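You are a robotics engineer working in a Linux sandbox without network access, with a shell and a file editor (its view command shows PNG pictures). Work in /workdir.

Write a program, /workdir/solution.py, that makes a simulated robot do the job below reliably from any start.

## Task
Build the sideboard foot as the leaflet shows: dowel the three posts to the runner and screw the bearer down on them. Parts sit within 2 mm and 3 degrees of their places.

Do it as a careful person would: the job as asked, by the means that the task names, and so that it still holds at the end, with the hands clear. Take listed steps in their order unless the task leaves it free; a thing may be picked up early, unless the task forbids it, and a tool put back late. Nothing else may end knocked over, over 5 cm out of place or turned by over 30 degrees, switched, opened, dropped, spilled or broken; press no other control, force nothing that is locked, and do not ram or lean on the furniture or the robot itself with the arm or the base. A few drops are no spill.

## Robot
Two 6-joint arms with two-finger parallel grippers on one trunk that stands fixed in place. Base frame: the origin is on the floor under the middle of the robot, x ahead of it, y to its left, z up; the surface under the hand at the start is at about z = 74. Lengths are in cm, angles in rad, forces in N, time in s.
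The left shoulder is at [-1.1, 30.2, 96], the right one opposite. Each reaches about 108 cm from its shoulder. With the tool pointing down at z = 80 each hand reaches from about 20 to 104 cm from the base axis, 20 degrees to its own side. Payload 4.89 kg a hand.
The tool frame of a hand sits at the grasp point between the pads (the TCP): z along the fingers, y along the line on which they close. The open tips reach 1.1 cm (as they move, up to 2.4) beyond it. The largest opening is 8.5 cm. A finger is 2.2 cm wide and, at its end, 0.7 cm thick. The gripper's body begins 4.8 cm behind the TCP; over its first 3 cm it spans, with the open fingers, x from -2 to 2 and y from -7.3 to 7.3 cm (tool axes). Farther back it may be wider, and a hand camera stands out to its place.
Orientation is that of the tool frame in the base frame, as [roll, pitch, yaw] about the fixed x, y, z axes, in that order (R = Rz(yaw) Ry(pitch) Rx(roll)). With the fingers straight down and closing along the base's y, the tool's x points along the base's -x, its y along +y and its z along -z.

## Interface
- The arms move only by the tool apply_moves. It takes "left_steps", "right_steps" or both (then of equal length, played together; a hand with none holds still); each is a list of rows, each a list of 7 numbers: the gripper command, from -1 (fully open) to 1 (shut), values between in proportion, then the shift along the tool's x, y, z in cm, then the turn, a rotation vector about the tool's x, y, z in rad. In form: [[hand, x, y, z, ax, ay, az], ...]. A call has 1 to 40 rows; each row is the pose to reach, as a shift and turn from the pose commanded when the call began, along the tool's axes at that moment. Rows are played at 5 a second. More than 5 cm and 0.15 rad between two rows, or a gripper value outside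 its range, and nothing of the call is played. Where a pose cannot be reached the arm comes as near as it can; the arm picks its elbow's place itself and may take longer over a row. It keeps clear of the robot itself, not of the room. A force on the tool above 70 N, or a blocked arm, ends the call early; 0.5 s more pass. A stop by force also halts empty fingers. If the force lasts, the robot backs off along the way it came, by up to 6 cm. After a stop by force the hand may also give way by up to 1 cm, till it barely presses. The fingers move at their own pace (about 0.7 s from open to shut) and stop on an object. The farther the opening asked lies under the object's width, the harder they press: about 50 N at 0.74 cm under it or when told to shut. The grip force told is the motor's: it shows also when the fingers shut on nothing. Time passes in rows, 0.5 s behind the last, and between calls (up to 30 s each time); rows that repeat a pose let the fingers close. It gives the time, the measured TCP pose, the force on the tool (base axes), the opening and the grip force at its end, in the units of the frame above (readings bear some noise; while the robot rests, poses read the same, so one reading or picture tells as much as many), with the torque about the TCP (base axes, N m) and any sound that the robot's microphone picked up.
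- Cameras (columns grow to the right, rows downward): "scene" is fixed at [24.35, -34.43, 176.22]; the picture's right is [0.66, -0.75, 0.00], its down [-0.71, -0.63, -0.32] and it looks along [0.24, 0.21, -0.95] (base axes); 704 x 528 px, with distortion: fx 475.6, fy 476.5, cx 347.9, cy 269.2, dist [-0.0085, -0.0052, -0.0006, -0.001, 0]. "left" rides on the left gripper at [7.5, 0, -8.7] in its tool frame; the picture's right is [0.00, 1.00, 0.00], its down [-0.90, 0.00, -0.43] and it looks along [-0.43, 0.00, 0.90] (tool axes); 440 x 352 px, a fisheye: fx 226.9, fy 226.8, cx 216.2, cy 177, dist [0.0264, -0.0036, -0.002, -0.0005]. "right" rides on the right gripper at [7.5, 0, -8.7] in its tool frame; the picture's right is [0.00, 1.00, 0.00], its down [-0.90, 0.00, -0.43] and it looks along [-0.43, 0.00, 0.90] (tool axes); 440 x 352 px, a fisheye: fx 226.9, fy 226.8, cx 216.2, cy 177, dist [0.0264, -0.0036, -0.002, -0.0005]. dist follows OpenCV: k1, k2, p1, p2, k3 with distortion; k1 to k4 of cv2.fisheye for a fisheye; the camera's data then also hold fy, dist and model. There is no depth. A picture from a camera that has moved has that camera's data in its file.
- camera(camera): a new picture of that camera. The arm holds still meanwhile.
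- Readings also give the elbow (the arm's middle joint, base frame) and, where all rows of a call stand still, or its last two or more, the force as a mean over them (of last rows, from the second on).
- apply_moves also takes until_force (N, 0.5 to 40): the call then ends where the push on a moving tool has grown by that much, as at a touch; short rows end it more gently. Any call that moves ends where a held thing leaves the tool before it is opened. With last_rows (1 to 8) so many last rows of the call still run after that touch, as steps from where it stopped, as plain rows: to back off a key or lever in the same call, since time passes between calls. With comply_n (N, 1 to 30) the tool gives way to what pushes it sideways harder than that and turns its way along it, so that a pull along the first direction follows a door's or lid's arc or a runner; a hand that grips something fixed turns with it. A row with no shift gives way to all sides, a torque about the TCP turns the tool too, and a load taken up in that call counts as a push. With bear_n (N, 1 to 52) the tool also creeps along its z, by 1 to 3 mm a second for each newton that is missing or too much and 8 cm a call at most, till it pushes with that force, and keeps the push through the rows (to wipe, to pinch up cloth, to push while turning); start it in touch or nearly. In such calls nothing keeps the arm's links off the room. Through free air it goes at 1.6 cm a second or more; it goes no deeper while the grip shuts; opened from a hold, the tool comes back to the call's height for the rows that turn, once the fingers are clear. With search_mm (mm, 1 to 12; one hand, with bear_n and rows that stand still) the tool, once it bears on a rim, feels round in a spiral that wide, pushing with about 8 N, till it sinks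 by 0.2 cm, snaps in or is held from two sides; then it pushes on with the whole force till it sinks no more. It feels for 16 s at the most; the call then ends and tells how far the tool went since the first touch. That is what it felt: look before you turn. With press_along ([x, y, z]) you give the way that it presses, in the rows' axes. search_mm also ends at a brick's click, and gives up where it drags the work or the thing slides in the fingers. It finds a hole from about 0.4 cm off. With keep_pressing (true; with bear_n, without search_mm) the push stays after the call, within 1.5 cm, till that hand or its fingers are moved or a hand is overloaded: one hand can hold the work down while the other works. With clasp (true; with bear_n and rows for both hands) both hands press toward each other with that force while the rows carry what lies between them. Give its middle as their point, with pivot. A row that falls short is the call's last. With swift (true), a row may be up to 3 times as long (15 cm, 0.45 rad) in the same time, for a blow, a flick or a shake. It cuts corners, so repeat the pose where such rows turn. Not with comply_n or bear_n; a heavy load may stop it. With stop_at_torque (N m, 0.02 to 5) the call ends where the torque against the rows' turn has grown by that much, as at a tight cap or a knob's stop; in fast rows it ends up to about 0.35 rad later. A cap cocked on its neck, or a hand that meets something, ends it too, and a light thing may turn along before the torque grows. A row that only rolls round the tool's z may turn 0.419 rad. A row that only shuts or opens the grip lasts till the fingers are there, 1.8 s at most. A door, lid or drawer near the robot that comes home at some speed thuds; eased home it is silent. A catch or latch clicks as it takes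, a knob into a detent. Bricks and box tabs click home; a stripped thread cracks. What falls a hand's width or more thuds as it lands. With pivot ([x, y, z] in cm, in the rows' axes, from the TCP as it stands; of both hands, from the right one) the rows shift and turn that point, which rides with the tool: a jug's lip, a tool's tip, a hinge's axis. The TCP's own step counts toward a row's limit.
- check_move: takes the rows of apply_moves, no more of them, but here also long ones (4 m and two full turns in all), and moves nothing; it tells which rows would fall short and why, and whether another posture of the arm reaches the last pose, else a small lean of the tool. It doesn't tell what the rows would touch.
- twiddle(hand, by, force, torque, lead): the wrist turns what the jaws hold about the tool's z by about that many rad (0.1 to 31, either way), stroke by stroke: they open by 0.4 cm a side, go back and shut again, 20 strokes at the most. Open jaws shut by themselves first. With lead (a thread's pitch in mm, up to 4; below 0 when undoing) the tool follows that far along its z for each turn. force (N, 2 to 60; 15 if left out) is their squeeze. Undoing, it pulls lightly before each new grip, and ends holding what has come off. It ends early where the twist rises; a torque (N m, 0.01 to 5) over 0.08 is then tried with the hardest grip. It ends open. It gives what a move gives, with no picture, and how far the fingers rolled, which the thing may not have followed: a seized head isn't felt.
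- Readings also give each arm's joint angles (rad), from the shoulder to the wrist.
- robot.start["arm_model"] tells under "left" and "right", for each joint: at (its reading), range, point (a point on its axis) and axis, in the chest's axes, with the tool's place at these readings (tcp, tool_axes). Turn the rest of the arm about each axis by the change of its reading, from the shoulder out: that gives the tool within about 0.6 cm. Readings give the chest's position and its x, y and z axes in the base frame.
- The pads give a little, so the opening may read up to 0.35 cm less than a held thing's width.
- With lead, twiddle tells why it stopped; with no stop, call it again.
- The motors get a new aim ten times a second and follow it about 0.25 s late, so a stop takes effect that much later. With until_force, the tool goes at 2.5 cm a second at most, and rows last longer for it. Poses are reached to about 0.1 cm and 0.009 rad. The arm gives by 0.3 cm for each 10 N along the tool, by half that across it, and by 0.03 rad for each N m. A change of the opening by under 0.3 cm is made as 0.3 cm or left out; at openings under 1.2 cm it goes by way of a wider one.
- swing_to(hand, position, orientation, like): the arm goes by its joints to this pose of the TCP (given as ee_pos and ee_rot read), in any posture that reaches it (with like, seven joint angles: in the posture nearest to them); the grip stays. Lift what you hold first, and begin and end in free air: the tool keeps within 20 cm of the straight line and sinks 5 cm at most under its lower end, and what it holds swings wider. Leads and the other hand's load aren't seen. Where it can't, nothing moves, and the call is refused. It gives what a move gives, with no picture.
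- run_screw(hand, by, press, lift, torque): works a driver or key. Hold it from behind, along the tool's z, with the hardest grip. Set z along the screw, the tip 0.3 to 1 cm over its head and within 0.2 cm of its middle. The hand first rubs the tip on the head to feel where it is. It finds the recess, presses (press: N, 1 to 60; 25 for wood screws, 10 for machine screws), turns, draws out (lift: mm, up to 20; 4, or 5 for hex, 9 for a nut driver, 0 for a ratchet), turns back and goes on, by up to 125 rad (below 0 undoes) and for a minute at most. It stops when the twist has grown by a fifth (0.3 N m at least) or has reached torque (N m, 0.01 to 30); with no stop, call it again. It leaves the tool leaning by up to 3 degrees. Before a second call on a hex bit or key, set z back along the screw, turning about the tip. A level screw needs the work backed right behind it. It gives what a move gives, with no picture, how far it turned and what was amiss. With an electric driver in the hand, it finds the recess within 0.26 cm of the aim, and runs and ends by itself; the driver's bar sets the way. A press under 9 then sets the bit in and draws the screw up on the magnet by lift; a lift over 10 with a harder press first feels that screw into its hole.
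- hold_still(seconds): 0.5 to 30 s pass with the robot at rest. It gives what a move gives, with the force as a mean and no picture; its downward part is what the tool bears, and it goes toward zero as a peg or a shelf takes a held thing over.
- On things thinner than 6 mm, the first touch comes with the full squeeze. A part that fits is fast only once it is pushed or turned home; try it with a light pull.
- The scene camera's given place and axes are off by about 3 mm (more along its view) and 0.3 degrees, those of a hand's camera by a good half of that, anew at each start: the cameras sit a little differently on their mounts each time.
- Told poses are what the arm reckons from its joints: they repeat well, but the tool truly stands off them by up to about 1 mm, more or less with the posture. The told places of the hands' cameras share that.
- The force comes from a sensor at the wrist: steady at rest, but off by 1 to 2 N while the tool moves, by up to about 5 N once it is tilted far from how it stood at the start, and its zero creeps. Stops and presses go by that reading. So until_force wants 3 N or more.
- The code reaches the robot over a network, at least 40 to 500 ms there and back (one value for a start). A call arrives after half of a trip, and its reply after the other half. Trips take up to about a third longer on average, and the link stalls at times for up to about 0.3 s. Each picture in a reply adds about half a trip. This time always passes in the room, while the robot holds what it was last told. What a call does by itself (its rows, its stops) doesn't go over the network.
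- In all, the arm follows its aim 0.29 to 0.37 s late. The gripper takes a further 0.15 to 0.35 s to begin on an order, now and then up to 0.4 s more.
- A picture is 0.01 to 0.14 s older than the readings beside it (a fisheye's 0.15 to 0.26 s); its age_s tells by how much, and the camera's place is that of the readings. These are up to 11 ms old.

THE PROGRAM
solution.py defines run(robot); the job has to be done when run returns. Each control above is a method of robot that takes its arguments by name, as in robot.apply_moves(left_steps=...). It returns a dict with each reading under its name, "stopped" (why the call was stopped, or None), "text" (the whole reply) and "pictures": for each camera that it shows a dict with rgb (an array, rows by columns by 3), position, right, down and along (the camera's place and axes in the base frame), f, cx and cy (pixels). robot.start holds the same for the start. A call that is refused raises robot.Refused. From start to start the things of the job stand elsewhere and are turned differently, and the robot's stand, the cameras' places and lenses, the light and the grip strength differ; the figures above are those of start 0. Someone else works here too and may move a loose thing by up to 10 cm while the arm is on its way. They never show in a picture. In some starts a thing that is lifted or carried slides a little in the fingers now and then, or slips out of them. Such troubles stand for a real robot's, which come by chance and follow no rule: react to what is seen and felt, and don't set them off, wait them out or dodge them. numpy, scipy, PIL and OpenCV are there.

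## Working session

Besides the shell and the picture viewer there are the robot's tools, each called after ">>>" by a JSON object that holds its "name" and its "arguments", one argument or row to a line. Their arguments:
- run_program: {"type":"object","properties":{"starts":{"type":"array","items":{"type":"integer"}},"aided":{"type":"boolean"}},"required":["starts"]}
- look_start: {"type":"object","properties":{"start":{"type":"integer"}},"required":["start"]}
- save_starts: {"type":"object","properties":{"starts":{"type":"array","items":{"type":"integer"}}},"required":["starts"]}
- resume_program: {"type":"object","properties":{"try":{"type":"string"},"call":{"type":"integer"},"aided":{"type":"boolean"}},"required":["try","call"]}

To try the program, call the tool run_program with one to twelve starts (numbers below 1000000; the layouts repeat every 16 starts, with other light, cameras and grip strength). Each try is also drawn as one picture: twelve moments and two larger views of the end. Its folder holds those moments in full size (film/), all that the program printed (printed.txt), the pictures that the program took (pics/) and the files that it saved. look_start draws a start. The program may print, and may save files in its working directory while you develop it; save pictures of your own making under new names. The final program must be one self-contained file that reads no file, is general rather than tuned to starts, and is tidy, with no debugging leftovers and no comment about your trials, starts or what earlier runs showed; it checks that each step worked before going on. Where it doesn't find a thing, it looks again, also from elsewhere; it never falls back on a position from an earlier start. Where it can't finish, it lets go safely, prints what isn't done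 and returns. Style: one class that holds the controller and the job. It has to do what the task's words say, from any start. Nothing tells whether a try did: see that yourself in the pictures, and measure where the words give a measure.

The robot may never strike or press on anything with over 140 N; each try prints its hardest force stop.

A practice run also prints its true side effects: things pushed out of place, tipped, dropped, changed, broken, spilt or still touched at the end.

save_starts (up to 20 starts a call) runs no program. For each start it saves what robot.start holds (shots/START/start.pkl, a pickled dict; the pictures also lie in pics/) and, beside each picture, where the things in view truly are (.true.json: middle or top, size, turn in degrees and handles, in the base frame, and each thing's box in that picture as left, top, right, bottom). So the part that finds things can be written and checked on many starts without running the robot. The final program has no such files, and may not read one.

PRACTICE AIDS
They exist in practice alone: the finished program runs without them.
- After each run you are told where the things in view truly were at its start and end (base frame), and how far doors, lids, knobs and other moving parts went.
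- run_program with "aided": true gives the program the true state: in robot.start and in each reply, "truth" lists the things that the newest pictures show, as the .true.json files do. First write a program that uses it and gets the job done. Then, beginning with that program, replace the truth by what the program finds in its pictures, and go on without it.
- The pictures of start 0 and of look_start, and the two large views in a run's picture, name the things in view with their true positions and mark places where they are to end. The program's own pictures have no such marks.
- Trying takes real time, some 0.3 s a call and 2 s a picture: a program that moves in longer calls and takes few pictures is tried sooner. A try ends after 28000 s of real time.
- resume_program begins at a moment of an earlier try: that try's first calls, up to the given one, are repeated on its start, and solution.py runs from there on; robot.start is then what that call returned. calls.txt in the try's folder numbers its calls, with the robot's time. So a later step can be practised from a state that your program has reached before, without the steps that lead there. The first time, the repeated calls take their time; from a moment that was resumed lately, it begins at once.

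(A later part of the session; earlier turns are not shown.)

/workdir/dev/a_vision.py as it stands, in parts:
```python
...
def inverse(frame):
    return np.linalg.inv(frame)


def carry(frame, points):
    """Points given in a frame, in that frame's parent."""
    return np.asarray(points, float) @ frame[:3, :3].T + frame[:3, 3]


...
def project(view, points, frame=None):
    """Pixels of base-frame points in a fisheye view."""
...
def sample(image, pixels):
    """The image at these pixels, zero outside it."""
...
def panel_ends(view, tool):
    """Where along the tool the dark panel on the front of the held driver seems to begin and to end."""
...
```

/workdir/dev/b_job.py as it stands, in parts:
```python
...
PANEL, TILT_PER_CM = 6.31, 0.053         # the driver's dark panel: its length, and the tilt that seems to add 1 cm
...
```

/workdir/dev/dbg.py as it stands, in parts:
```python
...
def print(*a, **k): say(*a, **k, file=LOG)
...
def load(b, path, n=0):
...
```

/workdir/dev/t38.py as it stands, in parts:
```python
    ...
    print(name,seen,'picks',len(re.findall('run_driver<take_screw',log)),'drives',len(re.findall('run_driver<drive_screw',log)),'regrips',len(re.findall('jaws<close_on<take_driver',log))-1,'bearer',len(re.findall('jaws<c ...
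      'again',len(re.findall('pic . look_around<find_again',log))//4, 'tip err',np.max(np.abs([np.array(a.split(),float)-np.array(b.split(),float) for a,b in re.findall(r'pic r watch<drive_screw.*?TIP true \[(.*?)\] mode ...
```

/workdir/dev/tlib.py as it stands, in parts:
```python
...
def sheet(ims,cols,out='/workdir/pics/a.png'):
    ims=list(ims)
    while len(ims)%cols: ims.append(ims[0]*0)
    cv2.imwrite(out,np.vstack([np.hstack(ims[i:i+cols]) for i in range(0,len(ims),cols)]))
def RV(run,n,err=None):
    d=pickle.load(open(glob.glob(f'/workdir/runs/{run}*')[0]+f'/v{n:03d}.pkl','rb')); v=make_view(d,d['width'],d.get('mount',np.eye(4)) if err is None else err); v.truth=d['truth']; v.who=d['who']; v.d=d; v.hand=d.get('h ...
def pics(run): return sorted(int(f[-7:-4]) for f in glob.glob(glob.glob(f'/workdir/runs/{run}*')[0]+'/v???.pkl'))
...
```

View /workdir/pics/a.png

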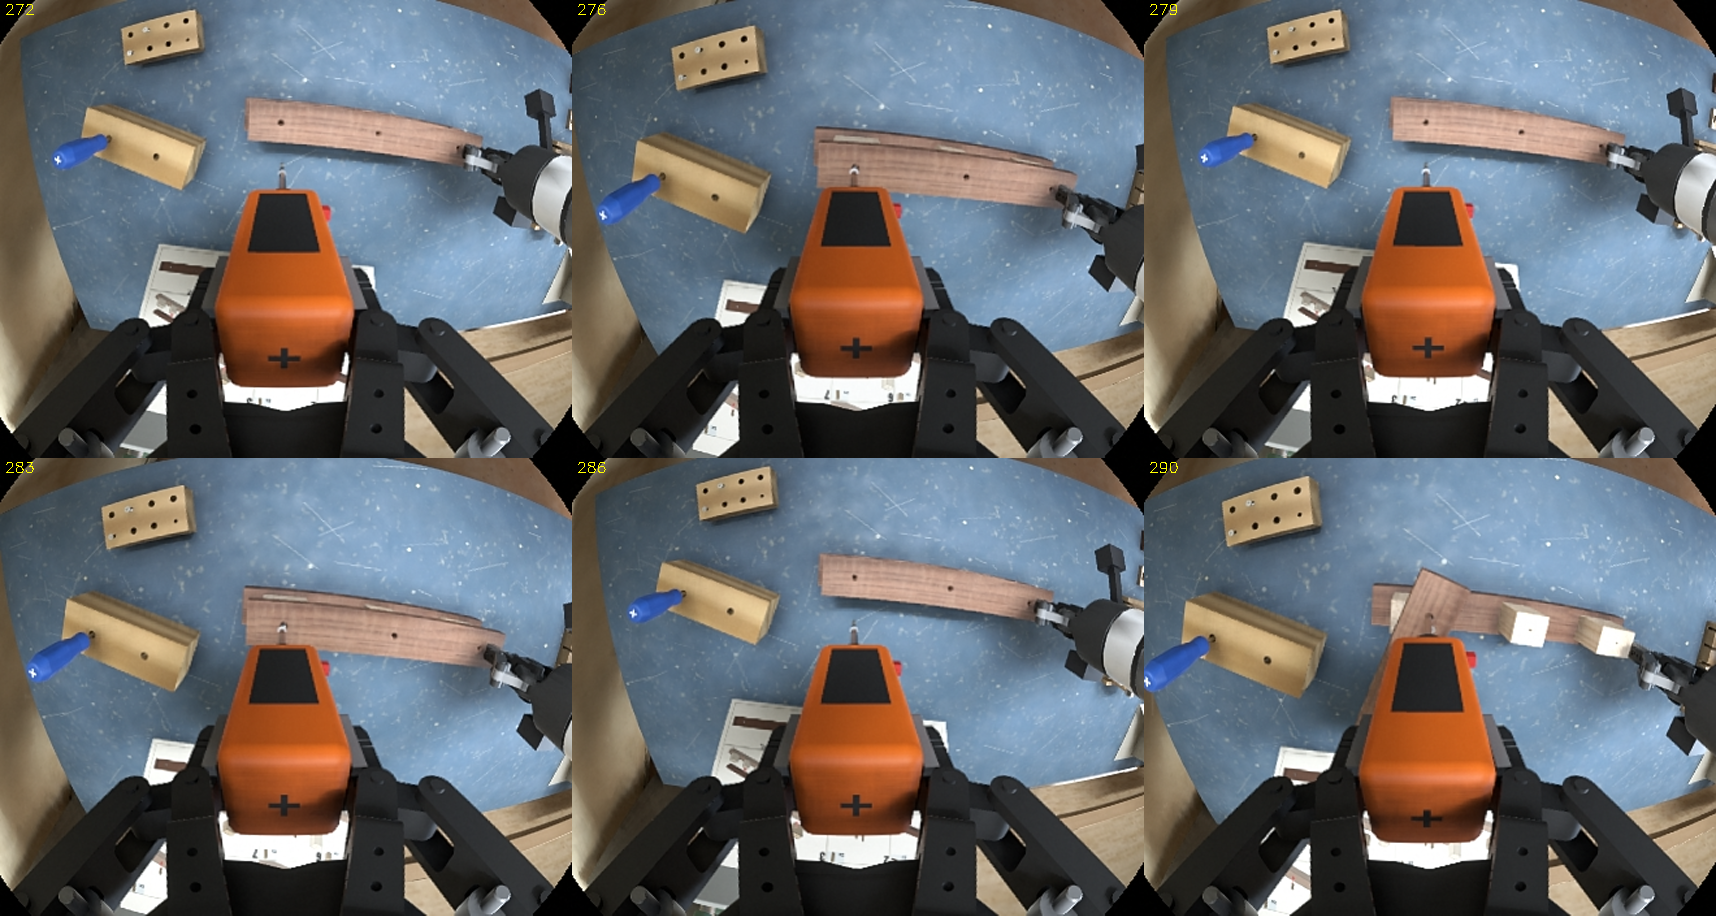

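```bash
cd /workdir; cat > dev/t40.py <<'EOF'
exec(open('/workdir/dev/tlib.py').read())
rows=[]
for run in sorted(glob.glob('/workdir/runs/03[2568]*')+glob.glob('/workdir/runs/042*')+glob.glob('/workdir/runs/02*')):
    name=os.path.basename(run)
    for n in pics(name):
        d=pickle.load(open(f'{run}/v{n:03d}.pkl','rb'))
        if d.get('hand')!='right' or not d.get('held',{}).get('right') or d['held']['right'][0]!='driver' or not d['truth'] or 'tools' not in d: continue
        T=d['tools']['right']; c=[t for t in d['truth'] if t['name']=='electric cross screwdriver']; sh=[t for t in d['truth'] if t['name'].endswith('shaft')]
        if not(c and sh): continue
        p,q=carry(inverse(T),c[0]['centre']),carry(inverse(T),sh[0]['centre'])
        tip=carry(inverse(T),sh[0]['pivot']) if 'pivot' in sh[0] else None
        sc=[carry(inverse(T),t['centre']) for t in d['truth'] if t['name']=='wood screw']; sc=[s for s in sc if np.linalg.norm(s-(0,0,21.3))<2.2]
        rows.append(dict(run=name,n=n,who=d['who'],p=p,q=q,tip=q+(q-p)*.466,pivot=tip,screw=sc[0] if sc else None))
pickle.dump(rows,open('/workdir/dev/drv3.pkl','wb'))
import itertools
for name,g in itertools.groupby(rows,key=lambda r:r['run']):
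    g=list(g); e=[];tr=[]
    for r in g:
        v=RV(name,r['n']); near,far=panel_ends(v,v.d['tools']['right']); tr.append(r['tip'][0]); e.append(19*TILT_PER_CM*(far-near-PANEL)-r['tip'][0])
    print(name,len(g),'true',np.round(tr[0],2),np.round(np.median(tr),2),'err med %.2f sd %.2f'%(np.median(e),np.std(e)),np.round(e,1)[:16])
EOF
python3 dev/t40.py
```

```text
023_start114 16 true 0.05 0.0 err med 0.15 sd 0.05 [0.1 0.2 0.1 0.1 0.2 0.2 0.2 0.2 0.2 0.2 0.2 0.1 0.1 0.1 0.2 0.1]
024_start120 6 true -0.0 0.04 err med 0.08 sd 0.07 [ 0.1 -0.1  0.1  0.1 -0.   0.1]
024_start121 18 true 0.07 0.1 err med 0.03 sd 0.05 [-0.   0.   0.1  0.1  0.1  0.   0.  -0.   0.1 -0.  -0.1 -0.  -0.  -0.   0.1  0. ]
024_start122 6 true 0.03 0.03 err med 0.02 sd 0.05 [ 0.  -0.1  0.  -0.1  0.   0. ]
024_start123 6 true 0.04 0.06 err med 0.11 sd 0.04 [0.2 0.1 0.1 0.2 0.1 0.1]
024_start124 11 true 0.07 0.1 err med -0.07 sd 0.05 [ 0.  -0.1 -0.1 -0.1 -0.  -0.2 -0.1  0.  -0.  -0.1 -0.1]
024_start125 11 true 0.06 0.06 err med -0.08 sd 0.09 [-0.  -0.1 -0.  -0.2 -0.1 -0.2 -0.2 -0.1 -0.   0.  -0.2]
026_start125 7 true 0.07 0.06 err med -0.15 sd 0.06 [-0.1 -0.1 -0.2 -0.3 -0.2 -0.1 -0.1]
029_start125 17 true 0.08 0.02 err med -0.08 sd 0.07 [-0.1 -0.1 -0.1 -0.2 -0.1  0.  -0.2 -0.1  0.   0.  -0.  -0.2 -0.1 -0.  -0.  -0. ]
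032_start138 23 true -0.06 -0.41 err med 0.10 sd 0.07 [ 0.1  0.   0.1  0.1  0.1  0.1  0.2  0.   0.   0.1  0.1  0.   0.  -0.  -0.   0.1]
032_start141 30 true 0.11 0.31 err med 0.02 sd 0.07 [-0.   0.1  0.1 -0.1  0.  -0.  -0.1 -0.1  0.   0.  -0.   0.1  0.2  0.1  0.1  0.1]
032_start142 18 true -0.08 -0.07 err med 0.04 sd 0.04 [ 0.   0.   0.   0.1  0.1  0.1  0.   0.1  0.   0.1  0.  -0.   0.1 -0.   0.   0. ]
032_start143 22 true -0.09 0.12 err med 0.02 sd 0.06 [-0.1 -0.  -0.   0.1  0.  -0.   0.1  0.1  0.   0.   0.   0.1 -0.  -0.   0.   0.1]
032_start144 19 true 0.02 -0.21 err med -0.04 sd 0.06 [-0.1 -0.1 -0.1 -0.1 -0.1 -0.  -0.1  0.  -0.   0.   0.1 -0.  -0.  -0.1  0.  -0.1]
032_start145 17 true -0.05 0.1 err med 0.00 sd 0.05 [ 0.   0.  -0.1  0.1 -0.   0.   0.1 -0.1 -0.  -0.   0.1  0.1 -0.   0.1 -0.1 -0. ]
032_start146 16 true 0.04 0.14 err med 0.01 sd 0.11 [ 0.   0.2  0.3  0.2  0.2 -0.  -0.1 -0.  -0.1  0.   0.  -0.  -0.  -0.1 -0.   0. ]
032_start147 20 true 0.01 -0.12 err med 0.16 sd 0.06 [0.2 0.1 0.2 0.2 0.1 0.1 0.1 0.3 0.2 0.2 0.2 0.2 0.1 0.2 0.1 0.1]
032_start149 18 true 0.02 0.09 err med 0.01 sd 0.05 [ 0.1  0.  -0.1  0.   0.1  0.1  0.1  0.   0.   0.   0.1 -0.  -0.1 -0.1  0.   0. ]
036_start150 18 true -0.06 0.1 err med 0.08 sd 0.07 [0.1 0.  0.  0.1 0.1 0.2 0.1 0.2 0.1 0.  0.1 0.1 0.1 0.2 0.2 0. ]
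036_start151 16 true -0.29 -0.33 err med 0.10 sd 0.05 [0.1 0.  0.1 0.2 0.1 0.1 0.2 0.2 0.2 0.1 0.1 0.2 0.  0.1 0.1 0.2]
036_start152 16 true -0.01 -0.31 err med -0.05 sd 0.08 [-0.1 -0.  -0.2 -0.1 -0.1 -0.  -0.1 -0.1 -0.   0.1  0.   0.1  0.  -0.1 -0.1  0.1]
036_start153 16 true -0.08 0.04 err med 0.07 sd 0.06 [ 0.1  0.1  0.1  0.1  0.   0.1  0.1  0.   0.  -0.   0.1  0.2 -0.   0.1  0.   0.2]
036_start154 17 true 0.08 0.38 err med 0.10 sd 0.04 [0.  0.1 0.1 0.1 0.2 0.1 0.1 0.1 0.1 0.1 0.2 0.1 0.1 0.1 0.2 0. ]
036_start155 16 true 0.04 0.15 err med -0.03 sd 0.05 [-0.  -0.  -0.  -0.  -0.1  0.  -0.  -0.   0.  -0.  -0.1 -0.1 -0.1  0.1 -0.  -0.1]
036_start156 16 true -0.04 0.14 err med -0.01 sd 0.06 [ 0.1 -0.  -0.1  0.  -0.1  0.  -0.  -0.1 -0.  -0.   0.  -0.   0.  -0.1 -0.2  0. ]
036_start157 16 true 0.15 0.33 err med 0.11 sd 0.07 [ 0.2  0.1  0.1  0.2  0.1  0.1  0.1  0.1  0.1  0.1  0.2  0.1  0.1  0.1  0.1 -0.1]
036_start158 16 true 0.02 0.13 err med 0.04 sd 0.06 [ 0.1  0.1 -0.1  0.   0.1  0.  -0.   0.   0.   0.1  0.1 -0.1  0.   0.1  0.1 -0.1]
036_start160 17 true -0.14 -0.07 err med 0.10 sd 0.08 [ 0.1  0.   0.   0.1  0.1  0.1  0.2  0.3  0.2  0.2  0.1  0.  -0.   0.  -0.   0.1]
036_start161 16 true -0.05 0.04 err med 0.16 sd 0.05 [0.2 0.1 0.1 0.2 0.2 0.1 0.2 0.2 0.1 0.2 0.1 0.1 0.2 0.2 0.2 0.1]
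038_start165 16 true 0.0 0.27 err med 0.17 sd 0.04 [0.2 0.2 0.2 0.1 0.2 0.2 0.2 0.2 0.2 0.2 0.1 0.1 0.1 0.2 0.2 0. ]
042_start165 30 true 0.21 1.19 err med -0.07 sd 0.26 [ 0.   0.2  0.3  0.3  0.2  0.1  0.2  0.2 -0.6 -0.6 -0.6 -0.7 -0.7 -0.1 -0.1 -0.1]
```

```bash
cd /workdir; cat > dev/t41.py <<'EOF'
exec(open('/workdir/dev/tlib.py').read())
rows=pickle.load(open('/workdir/dev/drv3.pkl','rb'))
sel={}
for r in rows:
    if r['who'].startswith('watch<drive') and r['screw'] is not None: sel.setdefault(r['run'],r)
ims=[]
for r in list(sel.values())[-20:]:
    v=RV(r['run'],r['n']); T=v.d['tools']['right']; sc=7
    im=cv2.resize(v.d['rgb'][...,::-1][118:168,196:238].copy(),None,fx=sc,fy=sc,interpolation=cv2.INTER_CUBIC)
    ax=(r['q']-r['p'])/np.linalg.norm(r['q']-r['p'])
    for pt,col in ((r['tip'],(0,255,0)),(r['screw']+ax*2.15,(0,0,255))):
        u=(project(v,carry(T,pt))+.5-(196,118))*sc-.5
        cv2.line(im,(int(u[0])+40,int(u[1])),(int(u[0])+70,int(u[1])),col,1)
    cv2.putText(im,r['run'][-3:],(3,18),0,.6,(0,255,255),1); ims.append(im)
sheet(ims,5)
EOF
python3 dev/t41.py
```

```text
(no output)
```

View /workdir/pics/a.png

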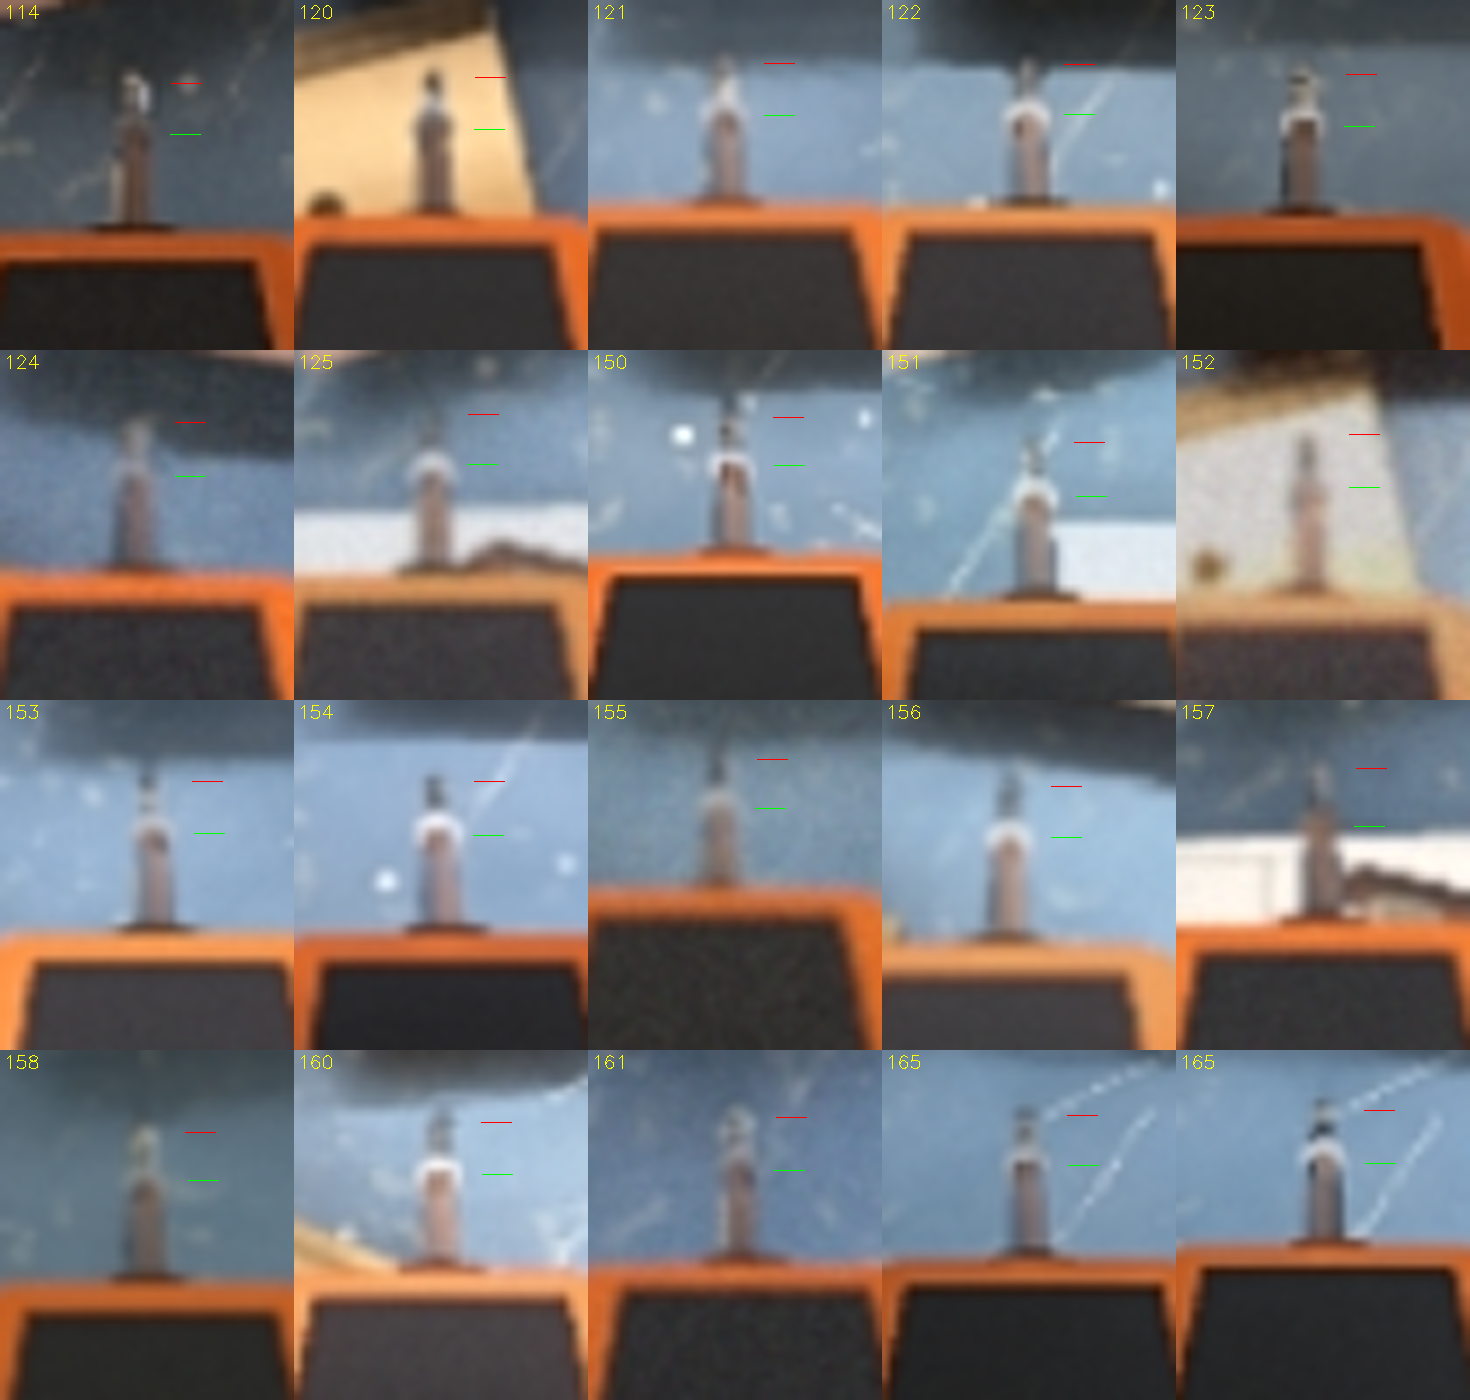

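```bash
cd /workdir; cat > dev/t42.py <<'EOF'
exec(open('/workdir/dev/tlib.py').read())
import itertools
rows=[r for r in pickle.load(open('/workdir/dev/drv3.pkl','rb')) if abs(r['tip'][0])<1.0]
def ends(v,tool,mode):
    raw=v.d['rgb'].astype(np.float32)
    img={'cur':v.rgb[...,0]-v.rgb[...,2],'red':cv2.GaussianBlur(raw[...,0],(0,0),.7),'lin':cv2.GaussianBlur((raw[...,0]/255)**2.2,(0,0),.7),
         'lum':cv2.GaussianBlur(raw@np.float32([.3,.59,.11]),(0,0),.7),'lum1.5':cv2.GaussianBlur(raw@np.float32([.3,.59,.11]),(0,0),1.2)}[mode]
    def rim(along):
        strip=np.array([[(2.1,y,z) for z in along] for y in np.linspace(-.9,.9,13)])
        p=sample(img,project(v,carry(tool,strip))).mean(axis=0)
        return along[np.argmax(ndimage.gaussian_filter1d(p,8,order=1))]
    near=rim(np.arange(5.5,-1.5,-.01)); return near,rim(near+np.arange(4,7.6,.015))
modes=['cur','red','lin','lum','lum1.5']
for r in rows:
    v=RV(r['run'],r['n']); r['m']={m:ends(v,v.d['tools']['right'],m) for m in modes}
pickle.dump(rows,open('/workdir/dev/drv4.pkl','wb'))
EOF
python3 dev/t42.py; cat > dev/t43.py <<'EOF'
import pickle,itertools,numpy as np
np.set_printoptions(precision=2,suppress=True,linewidth=200)
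rows=pickle.load(open('/workdir/dev/drv4.pkl','rb'))
G={k:list(g) for k,g in itertools.groupby(rows,key=lambda r:r['run'])}
for m in rows[0]['m']:
    L=lambda r:r['m'][m][1]-r['m'][m][0]
    use=[r for r in rows if r['who'].startswith('watch')]
    for feats,name in ((lambda r:[1,L(r)],'len'),(lambda r:[1,L(r),r['m'][m][0]],'len+near')):
        A=np.array([feats(r) for r in use]); y=np.array([r['tip'][0] for r in use])
        # within-run slope
        mu={k:(np.mean([feats(r) for r in g],0),np.mean([r['tip'][0] for r in g])) for k,g in G.items()}
        c=np.linalg.lstsq(A,y,rcond=None)[0]
        e=A@c-y; bias=np.array([np.mean([np.dot(feats(r),c)-r['tip'][0] for r in g if r['who'].startswith('watch')]) for g in G.values()])
        print(m,name,c,'sd %.3f max %.2f | bias sd %.3f max %.2f'%(e.std(),abs(e).max(),bias.std(),abs(bias).max()))
    for k in (1.0,0.85):
      for w in (1,.5):
        P=np.median([L(g[0]) for g in G.values()])
        b=[np.mean([k*(L(r)-w*L(g[0])-(1-w)*P)-r['tip'][0] for r in g if r['who'].startswith('watch')]) for g in G.values() if g[0]['who'].startswith('take_driver')]
        print('    cal',k,w,'P %.2f mean %.3f sd %.3f max %.2f'%(P,np.mean(b),np.std(b),np.abs(b).max()))
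EOF
python3 dev/t43.py
```

```text
cur len [-5.79  0.91] sd 0.097 max 0.30 | bias sd 0.083 max 0.20
cur len+near [-5.79  0.91  0.02] sd 0.097 max 0.29 | bias sd 0.083 max 0.19
    cal 1.0 1 P 6.37 mean -0.088 sd 0.079 max 0.20
    cal 1.0 0.5 P 6.37 mean -0.057 sd 0.093 max 0.19
    cal 0.85 1 P 6.37 mean -0.084 sd 0.067 max 0.18
    cal 0.85 0.5 P 6.37 mean -0.058 sd 0.080 max 0.17
red len [-5.92  0.93] sd 0.095 max 0.28 | bias sd 0.080 max 0.17
red len+near [-5.92  0.93 -0.  ] sd 0.095 max 0.28 | bias sd 0.080 max 0.17
    cal 1.0 1 P 6.41 mean -0.302 sd 0.420 max 1.06
    cal 1.0 0.5 P 6.41 mean -0.167 sd 0.255 max 0.62
    cal 0.85 1 P 6.41 mean -0.266 sd 0.357 max 0.91
    cal 0.85 0.5 P 6.41 mean -0.152 sd 0.217 max 0.54
lin len [-5.39  0.83] sd 0.120 max 0.93 | bias sd 0.068 max 0.16
lin len+near [-5.4   0.83 -0.02] sd 0.120 max 0.93 | bias sd 0.068 max 0.15
    cal 1.0 1 P 6.53 mean -0.471 sd 0.448 max 1.00
    cal 1.0 0.5 P 6.53 mean -0.257 sd 0.269 max 0.59
    cal 0.85 1 P 6.53 mean -0.409 sd 0.383 max 0.86
    cal 0.85 0.5 P 6.53 mean -0.228 sd 0.230 max 0.51
lum len [-4.78  0.74] sd 0.139 max 0.80 | bias sd 0.078 max 0.16
lum len+near [-4.79  0.74 -0.02] sd 0.139 max 0.81 | bias sd 0.078 max 0.16
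    cal 1.0 1 P 6.44 mean -0.608 sd 0.472 max 1.04
    cal 1.0 0.5 P 6.44 mean -0.322 sd 0.289 max 0.62
    cal 0.85 1 P 6.44 mean -0.526 sd 0.402 max 0.89
    cal 0.85 0.5 P 6.44 mean -0.283 sd 0.246 max 0.54
lum1.5 len [-4.79  0.74] sd 0.138 max 0.77 | bias sd 0.074 max 0.16
lum1.5 len+near [-4.81  0.75 -0.02] sd 0.138 max 0.77 | bias sd 0.075 max 0.15
    cal 1.0 1 P 6.44 mean -0.588 sd 0.446 max 1.00
    cal 1.0 0.5 P 6.44 mean -0.309 sd 0.274 max 0.60
    cal 0.85 1 P 6.44 mean -0.509 sd 0.380 max 0.86
    cal 0.85 0.5 P 6.44 mean -0.272 sd 0.234 max 0.52
```

```bash
cd /workdir; cat > dev/t44.py <<'EOF'
exec(open('/workdir/dev/tlib.py').read())
import itertools
rows=pickle.load(open('/workdir/dev/drv4.pkl','rb'))
for r in rows:
    v=RV(r['run'],r['n']); tool=v.d['tools']['right']; raw=v.d['rgb'].astype(np.float32)
    near,far=r['m']['cur']; r['prof']={}
    for key,z0 in (('near',near),('far',far)):
        u=project(v,carry(tool,[(2.1,0,z0),(2.1,0,z0+.1)])); per=0.1/np.linalg.norm(u[1]-u[0])
        s=np.arange(-8,10.01,.125); along=z0+s*per
        strip=np.array([[(2.1,y,z) for z in along] for y in np.linspace(-.9,.9,19)])
        px=project(v,carry(tool,strip))
        P=np.stack([ndimage.map_coordinates(raw[...,c],[px[...,1],px[...,0]],order=3) for c in range(3)],-1).mean(0)
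        r['prof'][key]=(s,along,P)
    r['gain']=v.rgb[100,200]/cv2.GaussianBlur(raw,(0,0),.7)[100,200]
pickle.dump(rows,open('/workdir/dev/drv5.pkl','wb'))
import matplotlib; matplotlib.use('Agg'); import matplotlib.pyplot as plt
sel={}
for r in rows:
    if r['who'].startswith('watch<drive'): sel.setdefault(r['run'],r)
f,ax=plt.subplots(3,4,figsize=(16,9))
for a,k in zip(ax.ravel(),[k for k in sel if k[-3:] in ('114','124','125','147','152','155','161','165','150','153')]):
    s,al,P=sel[k]['prof']['far']; a.plot(s,P); a.set_title(k); a.grid()
plt.savefig('/workdir/pics/a.png',dpi=80)
EOF
python3 dev/t44.py 2>&1 | tail -3
```

```text
    import matplotlib; matplotlib.use('Agg'); import matplotlib.pyplot as plt
    ^^^^^^^^^^^^^^^^^
ModuleNotFoundError: No module named 'matplotlib'
```

```bash
cd /workdir; cat > dev/t45.py <<'EOF'
import pickle,itertools,numpy as np
from scipy import ndimage
np.set_printoptions(precision=2,suppress=True,linewidth=220)
rows=pickle.load(open('/workdir/dev/drv5.pkl','rb'))
G={k:list(g) for k,g in itertools.groupby(rows,key=lambda r:r['run'])}
for k,g in G.items():
    if k[-3:] in ('114','125','152','161','165') and k[:3]!='026':
        r=[r for r in g if r['who'].startswith('watch<drive')]
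        if r: s,al,P=r[0]['prof']['far']; print(k,'\n',P[24:120:4,0].astype(int),'\n',P[24:120:4,2].astype(int))
def cross(r,key,gam,frac,ch):
    s,al,P=r['prof'][key]; P=np.clip(P,0,255); p=ch((P/255)**gam)
    if key=='near': lo=np.median(p[s>4]); hi=np.median(p[s<-4]); return al[np.argmin(np.abs(p-(lo+frac*(hi-lo)))+9*(np.abs(s)>3))]
    lo=np.median(p[s<-4]); m=(s>0)&(s<3.5); hi=p[m].max(); i=np.flatnonzero((p>lo+frac*(hi-lo))&(s>-3))[0]
    return np.interp(lo+frac*(hi-lo),p[i-1:i+1],al[i-1:i+1])
def grad(r,gam,sig,ch):
    s,al,P=r['prof']['far']; p=ch((np.clip(P,0,255)/255)**gam); g=ndimage.gaussian_filter1d(p,sig*8,order=1)*(np.abs(s)<3); i=np.argmax(g)
    return al[i]+(al[1]-al[0])*.5*(g[i-1]-g[i+1])/(g[i-1]-2*g[i]+g[i+1]-1e-12)
def width(r):
    s,al,P=r['prof']['far']; p=P[:,0]; g=np.gradient(p,s); lo=np.median(p[s<-4]); return (p[(s>0)&(s<3.5)].max()-lo)/g[np.abs(s)<3].max()
use=[r for r in rows if r['who'].startswith('watch')]
def report(name,f):
    A=np.array([[1,*np.atleast_1d(f(r))] for r in use]); y=np.array([r['tip'][0] for r in use]); c=np.linalg.lstsq(A,y,rcond=None)[0]; e=A@c-y
    b=np.array([e[[r['run']==k for r in use]].mean() for k in G]); print(f'{name:24s}',c,'sd %.3f max %.2f | bias sd %.3f max %.2f'%(e.std(),abs(e).max(),b.std(),abs(b).max()), '165: %.2f %.2f'%tuple(b[-2:]))
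R=lambda P:P[:,0]; RB=lambda P:P[:,0]-P[:,2]
near=lambda r:r['m']['cur'][0]
report('cur',lambda r:r['m']['cur'][1]-near(r))
report('cur+w',lambda r:[r['m']['cur'][1]-near(r),width(r)])
for cn,ch in (('R',R),('RB',RB)):
  for gam in (1,1.5,2.2):
    for frac in (.3,.5): report(f'cross {cn} {gam} {frac}',lambda r:cross(r,'far',gam,frac,ch)-near(r))
    for sig in (.3,.7): report(f'grad {cn} {gam} {sig}',lambda r:grad(r,gam,sig,ch)-near(r))
report('cross+w',lambda r:[cross(r,'far',1,.5,R)-near(r),width(r)])
EOF
python3 dev/t45.py
```

```text
023_start114 
 [ 34  34  34  33  33  33  34  37  43  58  88 129 160 171 172 171 165 150 128 103  83  77  82  86] 
 [29 29 29 29 29 28 26 22 16 12 18 34 43 39 34 36 42 47 48 48 50 62 78 89]
024_start125 
 [ 63  63  64  64  64  64  65  67  76  95 123 153 180 198 208 212 209 202 190 177 165 160 160 163] 
 [ 62  63  63  62  62  61  58  53  50  53  62  73  82  88  91  94  98 101 104 106 111 119 131 142]
036_start152 
 [ 68  69  70  71  71  72  73  77  82  93 108 128 150 170 187 199 206 208 207 203 198 194 191 192] 
 [ 62  62  62  63  63  62  61  59  57  57  61  69  79  91 101 109 114 116 116 115 115 118 123 131]
036_start161 
 [ 45  45  45  45  46  46  47  51  62  80 105 134 162 184 197 199 190 174 155 137 124 116 112 110] 
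 [ 46  46  46  46  46  45  43  39  36  36  39  44  50  57  63  68  73  79  86  96 108 119 130 138]
038_start165 
 [ 36  36  36  36  36  37  37  37  42  59  90 131 168 186 183 174 164 152 141 131 124 120 118 119] 
 [ 38  38  38  38  39  39  37  31  23  20  26  41  55  58  52  50  58  71  88 106 122 136 147 155]
042_start165 
 [ 39  39  40  40  39  39  40  42  42  50  85 139 176 188 186 178 164 147 137 134 134 130 125 123] 
 [ 42  42  43  43  43  42  42  39  27  15  25  50  65  64  64  69  78  90 108 130 149 158 161 162]
cur                      [-5.79  0.91] sd 0.097 max 0.30 | bias sd 0.083 max 0.20 165: 0.08 0.15
cur+w                    [-6.25  0.95  0.09] sd 0.090 max 0.27 | bias sd 0.072 max 0.18 165: 0.06 0.12
cross R 1 0.3            [-5.71  0.91] sd 0.103 max 0.29 | bias sd 0.086 max 0.18 165: 0.07 0.16
cross R 1 0.5            [-5.92  0.92] sd 0.095 max 0.27 | bias sd 0.079 max 0.16 165: 0.07 0.16
grad R 1 0.3             [-5.85  0.91] sd 0.099 max 0.27 | bias sd 0.081 max 0.17 165: 0.08 0.16
grad R 1 0.7             [-5.94  0.93] sd 0.095 max 0.27 | bias sd 0.079 max 0.17 165: 0.07 0.16
cross R 1.5 0.3          [-5.79  0.91] sd 0.099 max 0.28 | bias sd 0.083 max 0.17 165: 0.08 0.16
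cross R 1.5 0.5          [-5.98  0.93] sd 0.093 max 0.26 | bias sd 0.076 max 0.16 165: 0.07 0.16
grad R 1.5 0.3           [-5.94  0.92] sd 0.096 max 0.27 | bias sd 0.078 max 0.17 165: 0.08 0.17
grad R 1.5 0.7           [-6.02  0.93] sd 0.092 max 0.27 | bias sd 0.076 max 0.17 165: 0.07 0.16
cross R 2.2 0.3          [-5.88  0.92] sd 0.096 max 0.27 | bias sd 0.080 max 0.16 165: 0.08 0.16
cross R 2.2 0.5          [-6.03  0.93] sd 0.090 max 0.26 | bias sd 0.073 max 0.16 165: 0.07 0.16
grad R 2.2 0.3           [-6.02  0.92] sd 0.093 max 0.27 | bias sd 0.075 max 0.17 165: 0.07 0.16
grad R 2.2 0.7           [-6.08  0.94] sd 0.089 max 0.26 | bias sd 0.072 max 0.16 165: 0.06 0.15
cross RB 1 0.3           [-5.67  0.91] sd 0.103 max 0.31 | bias sd 0.088 max 0.20 165: 0.08 0.15
cross RB 1 0.5           [-5.8   0.91] sd 0.098 max 0.30 | bias sd 0.084 max 0.20 165: 0.07 0.15
grad RB 1 0.3            [-5.86  0.92] sd 0.097 max 0.29 | bias sd 0.081 max 0.19 165: 0.07 0.15
grad RB 1 0.7            [-5.86  0.92] sd 0.097 max 0.30 | bias sd 0.082 max 0.19 165: 0.07 0.15
cross RB 1.5 0.3         [-5.72  0.91] sd 0.102 max 0.30 | bias sd 0.087 max 0.19 165: 0.08 0.16
cross RB 1.5 0.5         [-5.89  0.92] sd 0.095 max 0.29 | bias sd 0.080 max 0.18 165: 0.07 0.16
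grad RB 1.5 0.3          [-5.94  0.92] sd 0.095 max 0.27 | bias sd 0.078 max 0.17 165: 0.08 0.16
grad RB 1.5 0.7          [-5.96  0.92] sd 0.093 max 0.28 | bias sd 0.078 max 0.18 165: 0.07 0.15
cross RB 2.2 0.3         [-5.84  0.91] sd 0.097 max 0.28 | bias sd 0.082 max 0.17 165: 0.08 0.16
cross RB 2.2 0.5         [-6.    0.93] sd 0.092 max 0.27 | bias sd 0.076 max 0.16 165: 0.07 0.16
grad RB 2.2 0.3          [-6.03  0.93] sd 0.092 max 0.27 | bias sd 0.075 max 0.17 165: 0.07 0.16
grad RB 2.2 0.7          [-6.06  0.93] sd 0.090 max 0.26 | bias sd 0.073 max 0.16 165: 0.07 0.15
cross+w                  [-6.32  0.96  0.08] sd 0.088 max 0.25 | bias sd 0.069 max 0.15 165: 0.06 0.14
```

```bash
cd /workdir; cat >> dev/t45.py <<'EOF'
print()
L=lambda r:r['m']['cur'][1]-near(r)
G={k:g for k,g in G.items() if g[0]['who'].startswith('take_driver')}
use=[r for r in use if r['run'] in G]
report('cur',L)
report('cur+first',lambda r:[L(r),L(G[r['run']][0])])
L2=lambda r:grad(r,2.2,.7,RB)-near(r)
report('lin+first',lambda r:[L2(r),L2(G[r['run']][0])])
print(len(G),np.array([L(g[0]) for g in G.values()]))
EOF
python3 dev/t45.py | tail -5; grep -c "" runs/032_start141/log.txt; grep "run_driver<drive\|TIP" runs/032_start141/log.txt | cut -c1-170 | head -30
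```

```text
cur                      [-1.48  0.24] sd 0.081 max 0.16 | bias sd 0.038 max 0.05 165: -0.04 0.05
cur+first                [ 1.33  0.41 -0.61] sd 0.073 max 0.18 | bias sd 0.034 max 0.06 165: -0.04 -0.00
lin+first                [ 1.13  0.35 -0.52] sd 0.076 max 0.18 | bias sd 0.034 max 0.06 165: -0.06 0.01
8 [6.41 6.41 6.37 6.4  6.55 6.37 6.38 6.55]
571
#276 pic r watch<watch_slot<take_screw<set_screw TIP true [ 0.11 -0.16 19.  ] model [ 0.    0.   18.99]
#286 pic r watch<watch_slot<take_screw<set_screw TIP true [-0.02  0.   18.95] model [ 0.    0.   18.93]
#288 pic r watch<watch_hole<drive_screw<set_screw TIP true [ 0.   -0.11 18.96] model [ 0.    0.   18.95]
#291 t703 r run_driver<drive_screw<set_screw<persist<fin [ 58.69 -26.21 103.21] rot [-179.52    0.8  -178.95] F [-0.4  0.1 -4. ] w 4.21 g 41 the twist has grown
#292 pic r drive_screw<set_screw<persist<finish TIP true [ 0.65 -0.11 18.95] model [ 0.    0.   18.93]
#295 pic r watch<watch_hole<drive_screw<set_screw TIP true [ 0.6  -0.08 18.82] model [ 0.    0.   18.81]
#297 pic r watch<return_driver<set_screw<persist TIP true [ 0.69 -0.14 18.87] model [ 0.65 -0.11 18.82]
#315 pic r watch<watch_slot<take_screw<set_screw TIP true [ 0.32  0.24 18.95] model [ 0.    0.   18.96]
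#325 pic r watch<watch_slot<take_screw<set_screw TIP true [ 0.39 -0.02 18.97] model [ 0.   0.  18.9]
#327 pic r watch<watch_hole<drive_screw<set_screw TIP true [ 0.33  0.03 18.9 ] model [ 0.   0.  18.9]
#330 t907 r run_driver<drive_screw<set_screw<persist<fin [ 50.69  -2.7  105.71] rot [ 179.81    0.97 -179.69] F [-0.5 -0.1 -3.2] w 4.21 g 38 it turns freely and follows n
#331 pic r drive_screw<set_screw<persist<finish TIP true [ 0.31  0.08 18.95] model [ 0.    0.   18.94]
#334 pic r watch<watch_hole<drive_screw<set_screw TIP true [ 0.35 -0.01 18.9 ] model [ 0.    0.   18.86]
#337 t1002 r run_driver<drive_screw<set_screw<persist<fin [ 50.19  -2.81 107.51] rot [-179.81    1.09  179.81] F [ 0.   0.  -3.3] w 4.21 g 39 the bit has found no recess
#338 pic r drive_screw<set_screw<persist<finish TIP true [ 0.3   0.08 18.95] model [ 0.    0.   18.94]
#341 pic r watch<watch_hole<drive_screw<set_screw TIP true [ 0.32  0.14 18.97] model [ 0.    0.   19.06]
#344 t1088 r run_driver<drive_screw<set_screw<persist<fin [ 50.66  -2.87 105.74] rot [-180.04    0.8   179.81] F [-0.5 -0.3 -3.3] w 4.21 g 39 the bit has found no recess
#345 pic r drive_screw<set_screw<persist<finish TIP true [ 0.33  0.06 18.98] model [ 0.    0.   19.14]
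#348 pic r watch<watch_hole<drive_screw<set_screw TIP true [ 0.3   0.03 18.94] model [ 0.    0.   19.04]
#351 t1167 r run_driver<drive_screw<set_screw<persist<fin [ 49.9   -2.93 107.77] rot [-179.98    0.92  179.81] F [-0.2  0.2 -3.4] w 4.21 g 38 the bit has found no recess
#352 pic r drive_screw<set_screw<persist<finish TIP true [ 0.4   0.04 18.91] model [ 0.   0.  19.1]
#355 pic r watch<watch_hole<drive_screw<set_screw TIP true [ 0.38 -0.   18.99] model [ 0.   0.  19.1]
#358 t1207 r run_driver<drive_screw<set_screw<persist<fin [ 50.73  -2.79 103.22] rot [ 179.69    1.2  -178.72] F [-0.4 -0.3 -4.2] w 4.21 g 38 the twist has grown
#359 pic r drive_screw<set_screw<persist<finish TIP true [ 0.57  0.03 18.96] model [ 0.   0.  19.1]
#362 pic r watch<watch_hole<drive_screw<set_screw TIP true [ 0.56  0.09 18.92] model [ 0.    0.   19.04]
#364 pic r watch<return_driver<set_screw<persist TIP true [ 0.56 -0.03 18.9 ] model [ 0.65 -0.07 19.09]
#383 pic r watch<watch_slot<take_screw<set_middle_screw TIP true [-0.56 -0.08 19.  ] model [-0.  0. 19.]
#391 pic r watch<watch_slot<take_screw<set_middle_screw TIP true [-0.58 -0.02 18.96] model [-0.  0. 19.]
#399 pic r watch<watch_slot<take_screw<set_middle_screw TIP true [-0.44 -0.09 18.97] model [-0.    0.   18.98]
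#413 pic r watch<watch_hole<drive_screw<set_middle_screw TIP true [-0.47 -0.05 19.  ] model [-0.    0.   18.94]
```

```bash
cd /workdir && wc -l dev/a_vision.py dev/b_job.py && diff dev/b_job_037.py dev/b_job.py; diff dev/a_vision_037.py dev/a_vision.py; cat dev/mk.sh
```

```text
  571 dev/a_vision.py
 1083 dev/b_job.py
 1654 total
105a106
>         self.hang = 0.0
890c891
<         for nudge in NUDGES:
---
>         for nudge in NUDGES * 2:
896a898
>                 self.hang = SCREW_HANG
914a917
>                 self.hang = 0.0
921c924
<         self.park('left')
---
>         """Fetches and drives a screw; a driver that has shifted far in the fingers is put back, to be taken anew."""
927a931,945
>     def set_right_screw(self):
>         """The loose bearer can swivel round its first screw, so the left hand holds its far end down meanwhile."""
>         self.opening['left'] = 0
>         self.travel('left', self.grasp('left', self.bearer.spot(-14, 0, BEARER_TOP + 4), QUARTERS[1::2], self.bearer))
>         try:
>             self.lower('left', BEARER_TOP + 1.8, 4, 0.2)
>             self.move('left', self.aim['left'], rest=7, bear_n=20, keep_pressing=True)
>             self.aim['left'] = self.tool('left')
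>             if self.push('left') < 10 or abs(self.height('left') - 2.3 - BEARER_TOP) > 0.4:
>                 raise Trouble('the bearer cannot be held down')
>             self.set_screw(12.5)
>         finally:
>             self.rise('left', BEARER_TOP + 7)
>         self.park('left')
> 
963c981
<         """Stands the driver in its hole in the block again, turned as it was."""
---
>         """Stands the driver in its hole in the block again, turned as it was; a screw on the bit goes in with it."""
972c990
<             if self.bring_bit(over_hole(0.5, hole) @ pose((nudge, 0, 0))):
---
>             if self.bring_bit(over_hole(self.hang + 0.5, hole) @ pose((nudge, 0, 0))):
974c992
<             if self.height('right') < over_hole(-5.5)[2, 3]:
---
>             if self.height('right') < over_hole(self.hang - 5.5)[2, 3]:
978c996
<             self.rise('right', over_hole(3)[2, 3])
---
>             self.rise('right', over_hole(self.hang + 3)[2, 3])
1006c1024
<                         ('drive the right screw', partial(self.set_screw, 12.5)),
---
>                         ('drive the right screw', self.set_right_screw),
#!/bin/bash
cd /workdir; cat dev/a_vision.py dev/b_job.py dev/dbg.py ${1:+dev/$1.py} > solution.py; python3 -m pyflakes solution.py 2>/dev/null | grep -v "redefinition\|imported but"; python3 -c "import ast;ast.parse(open('/workdir/solution.py').read())"
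```

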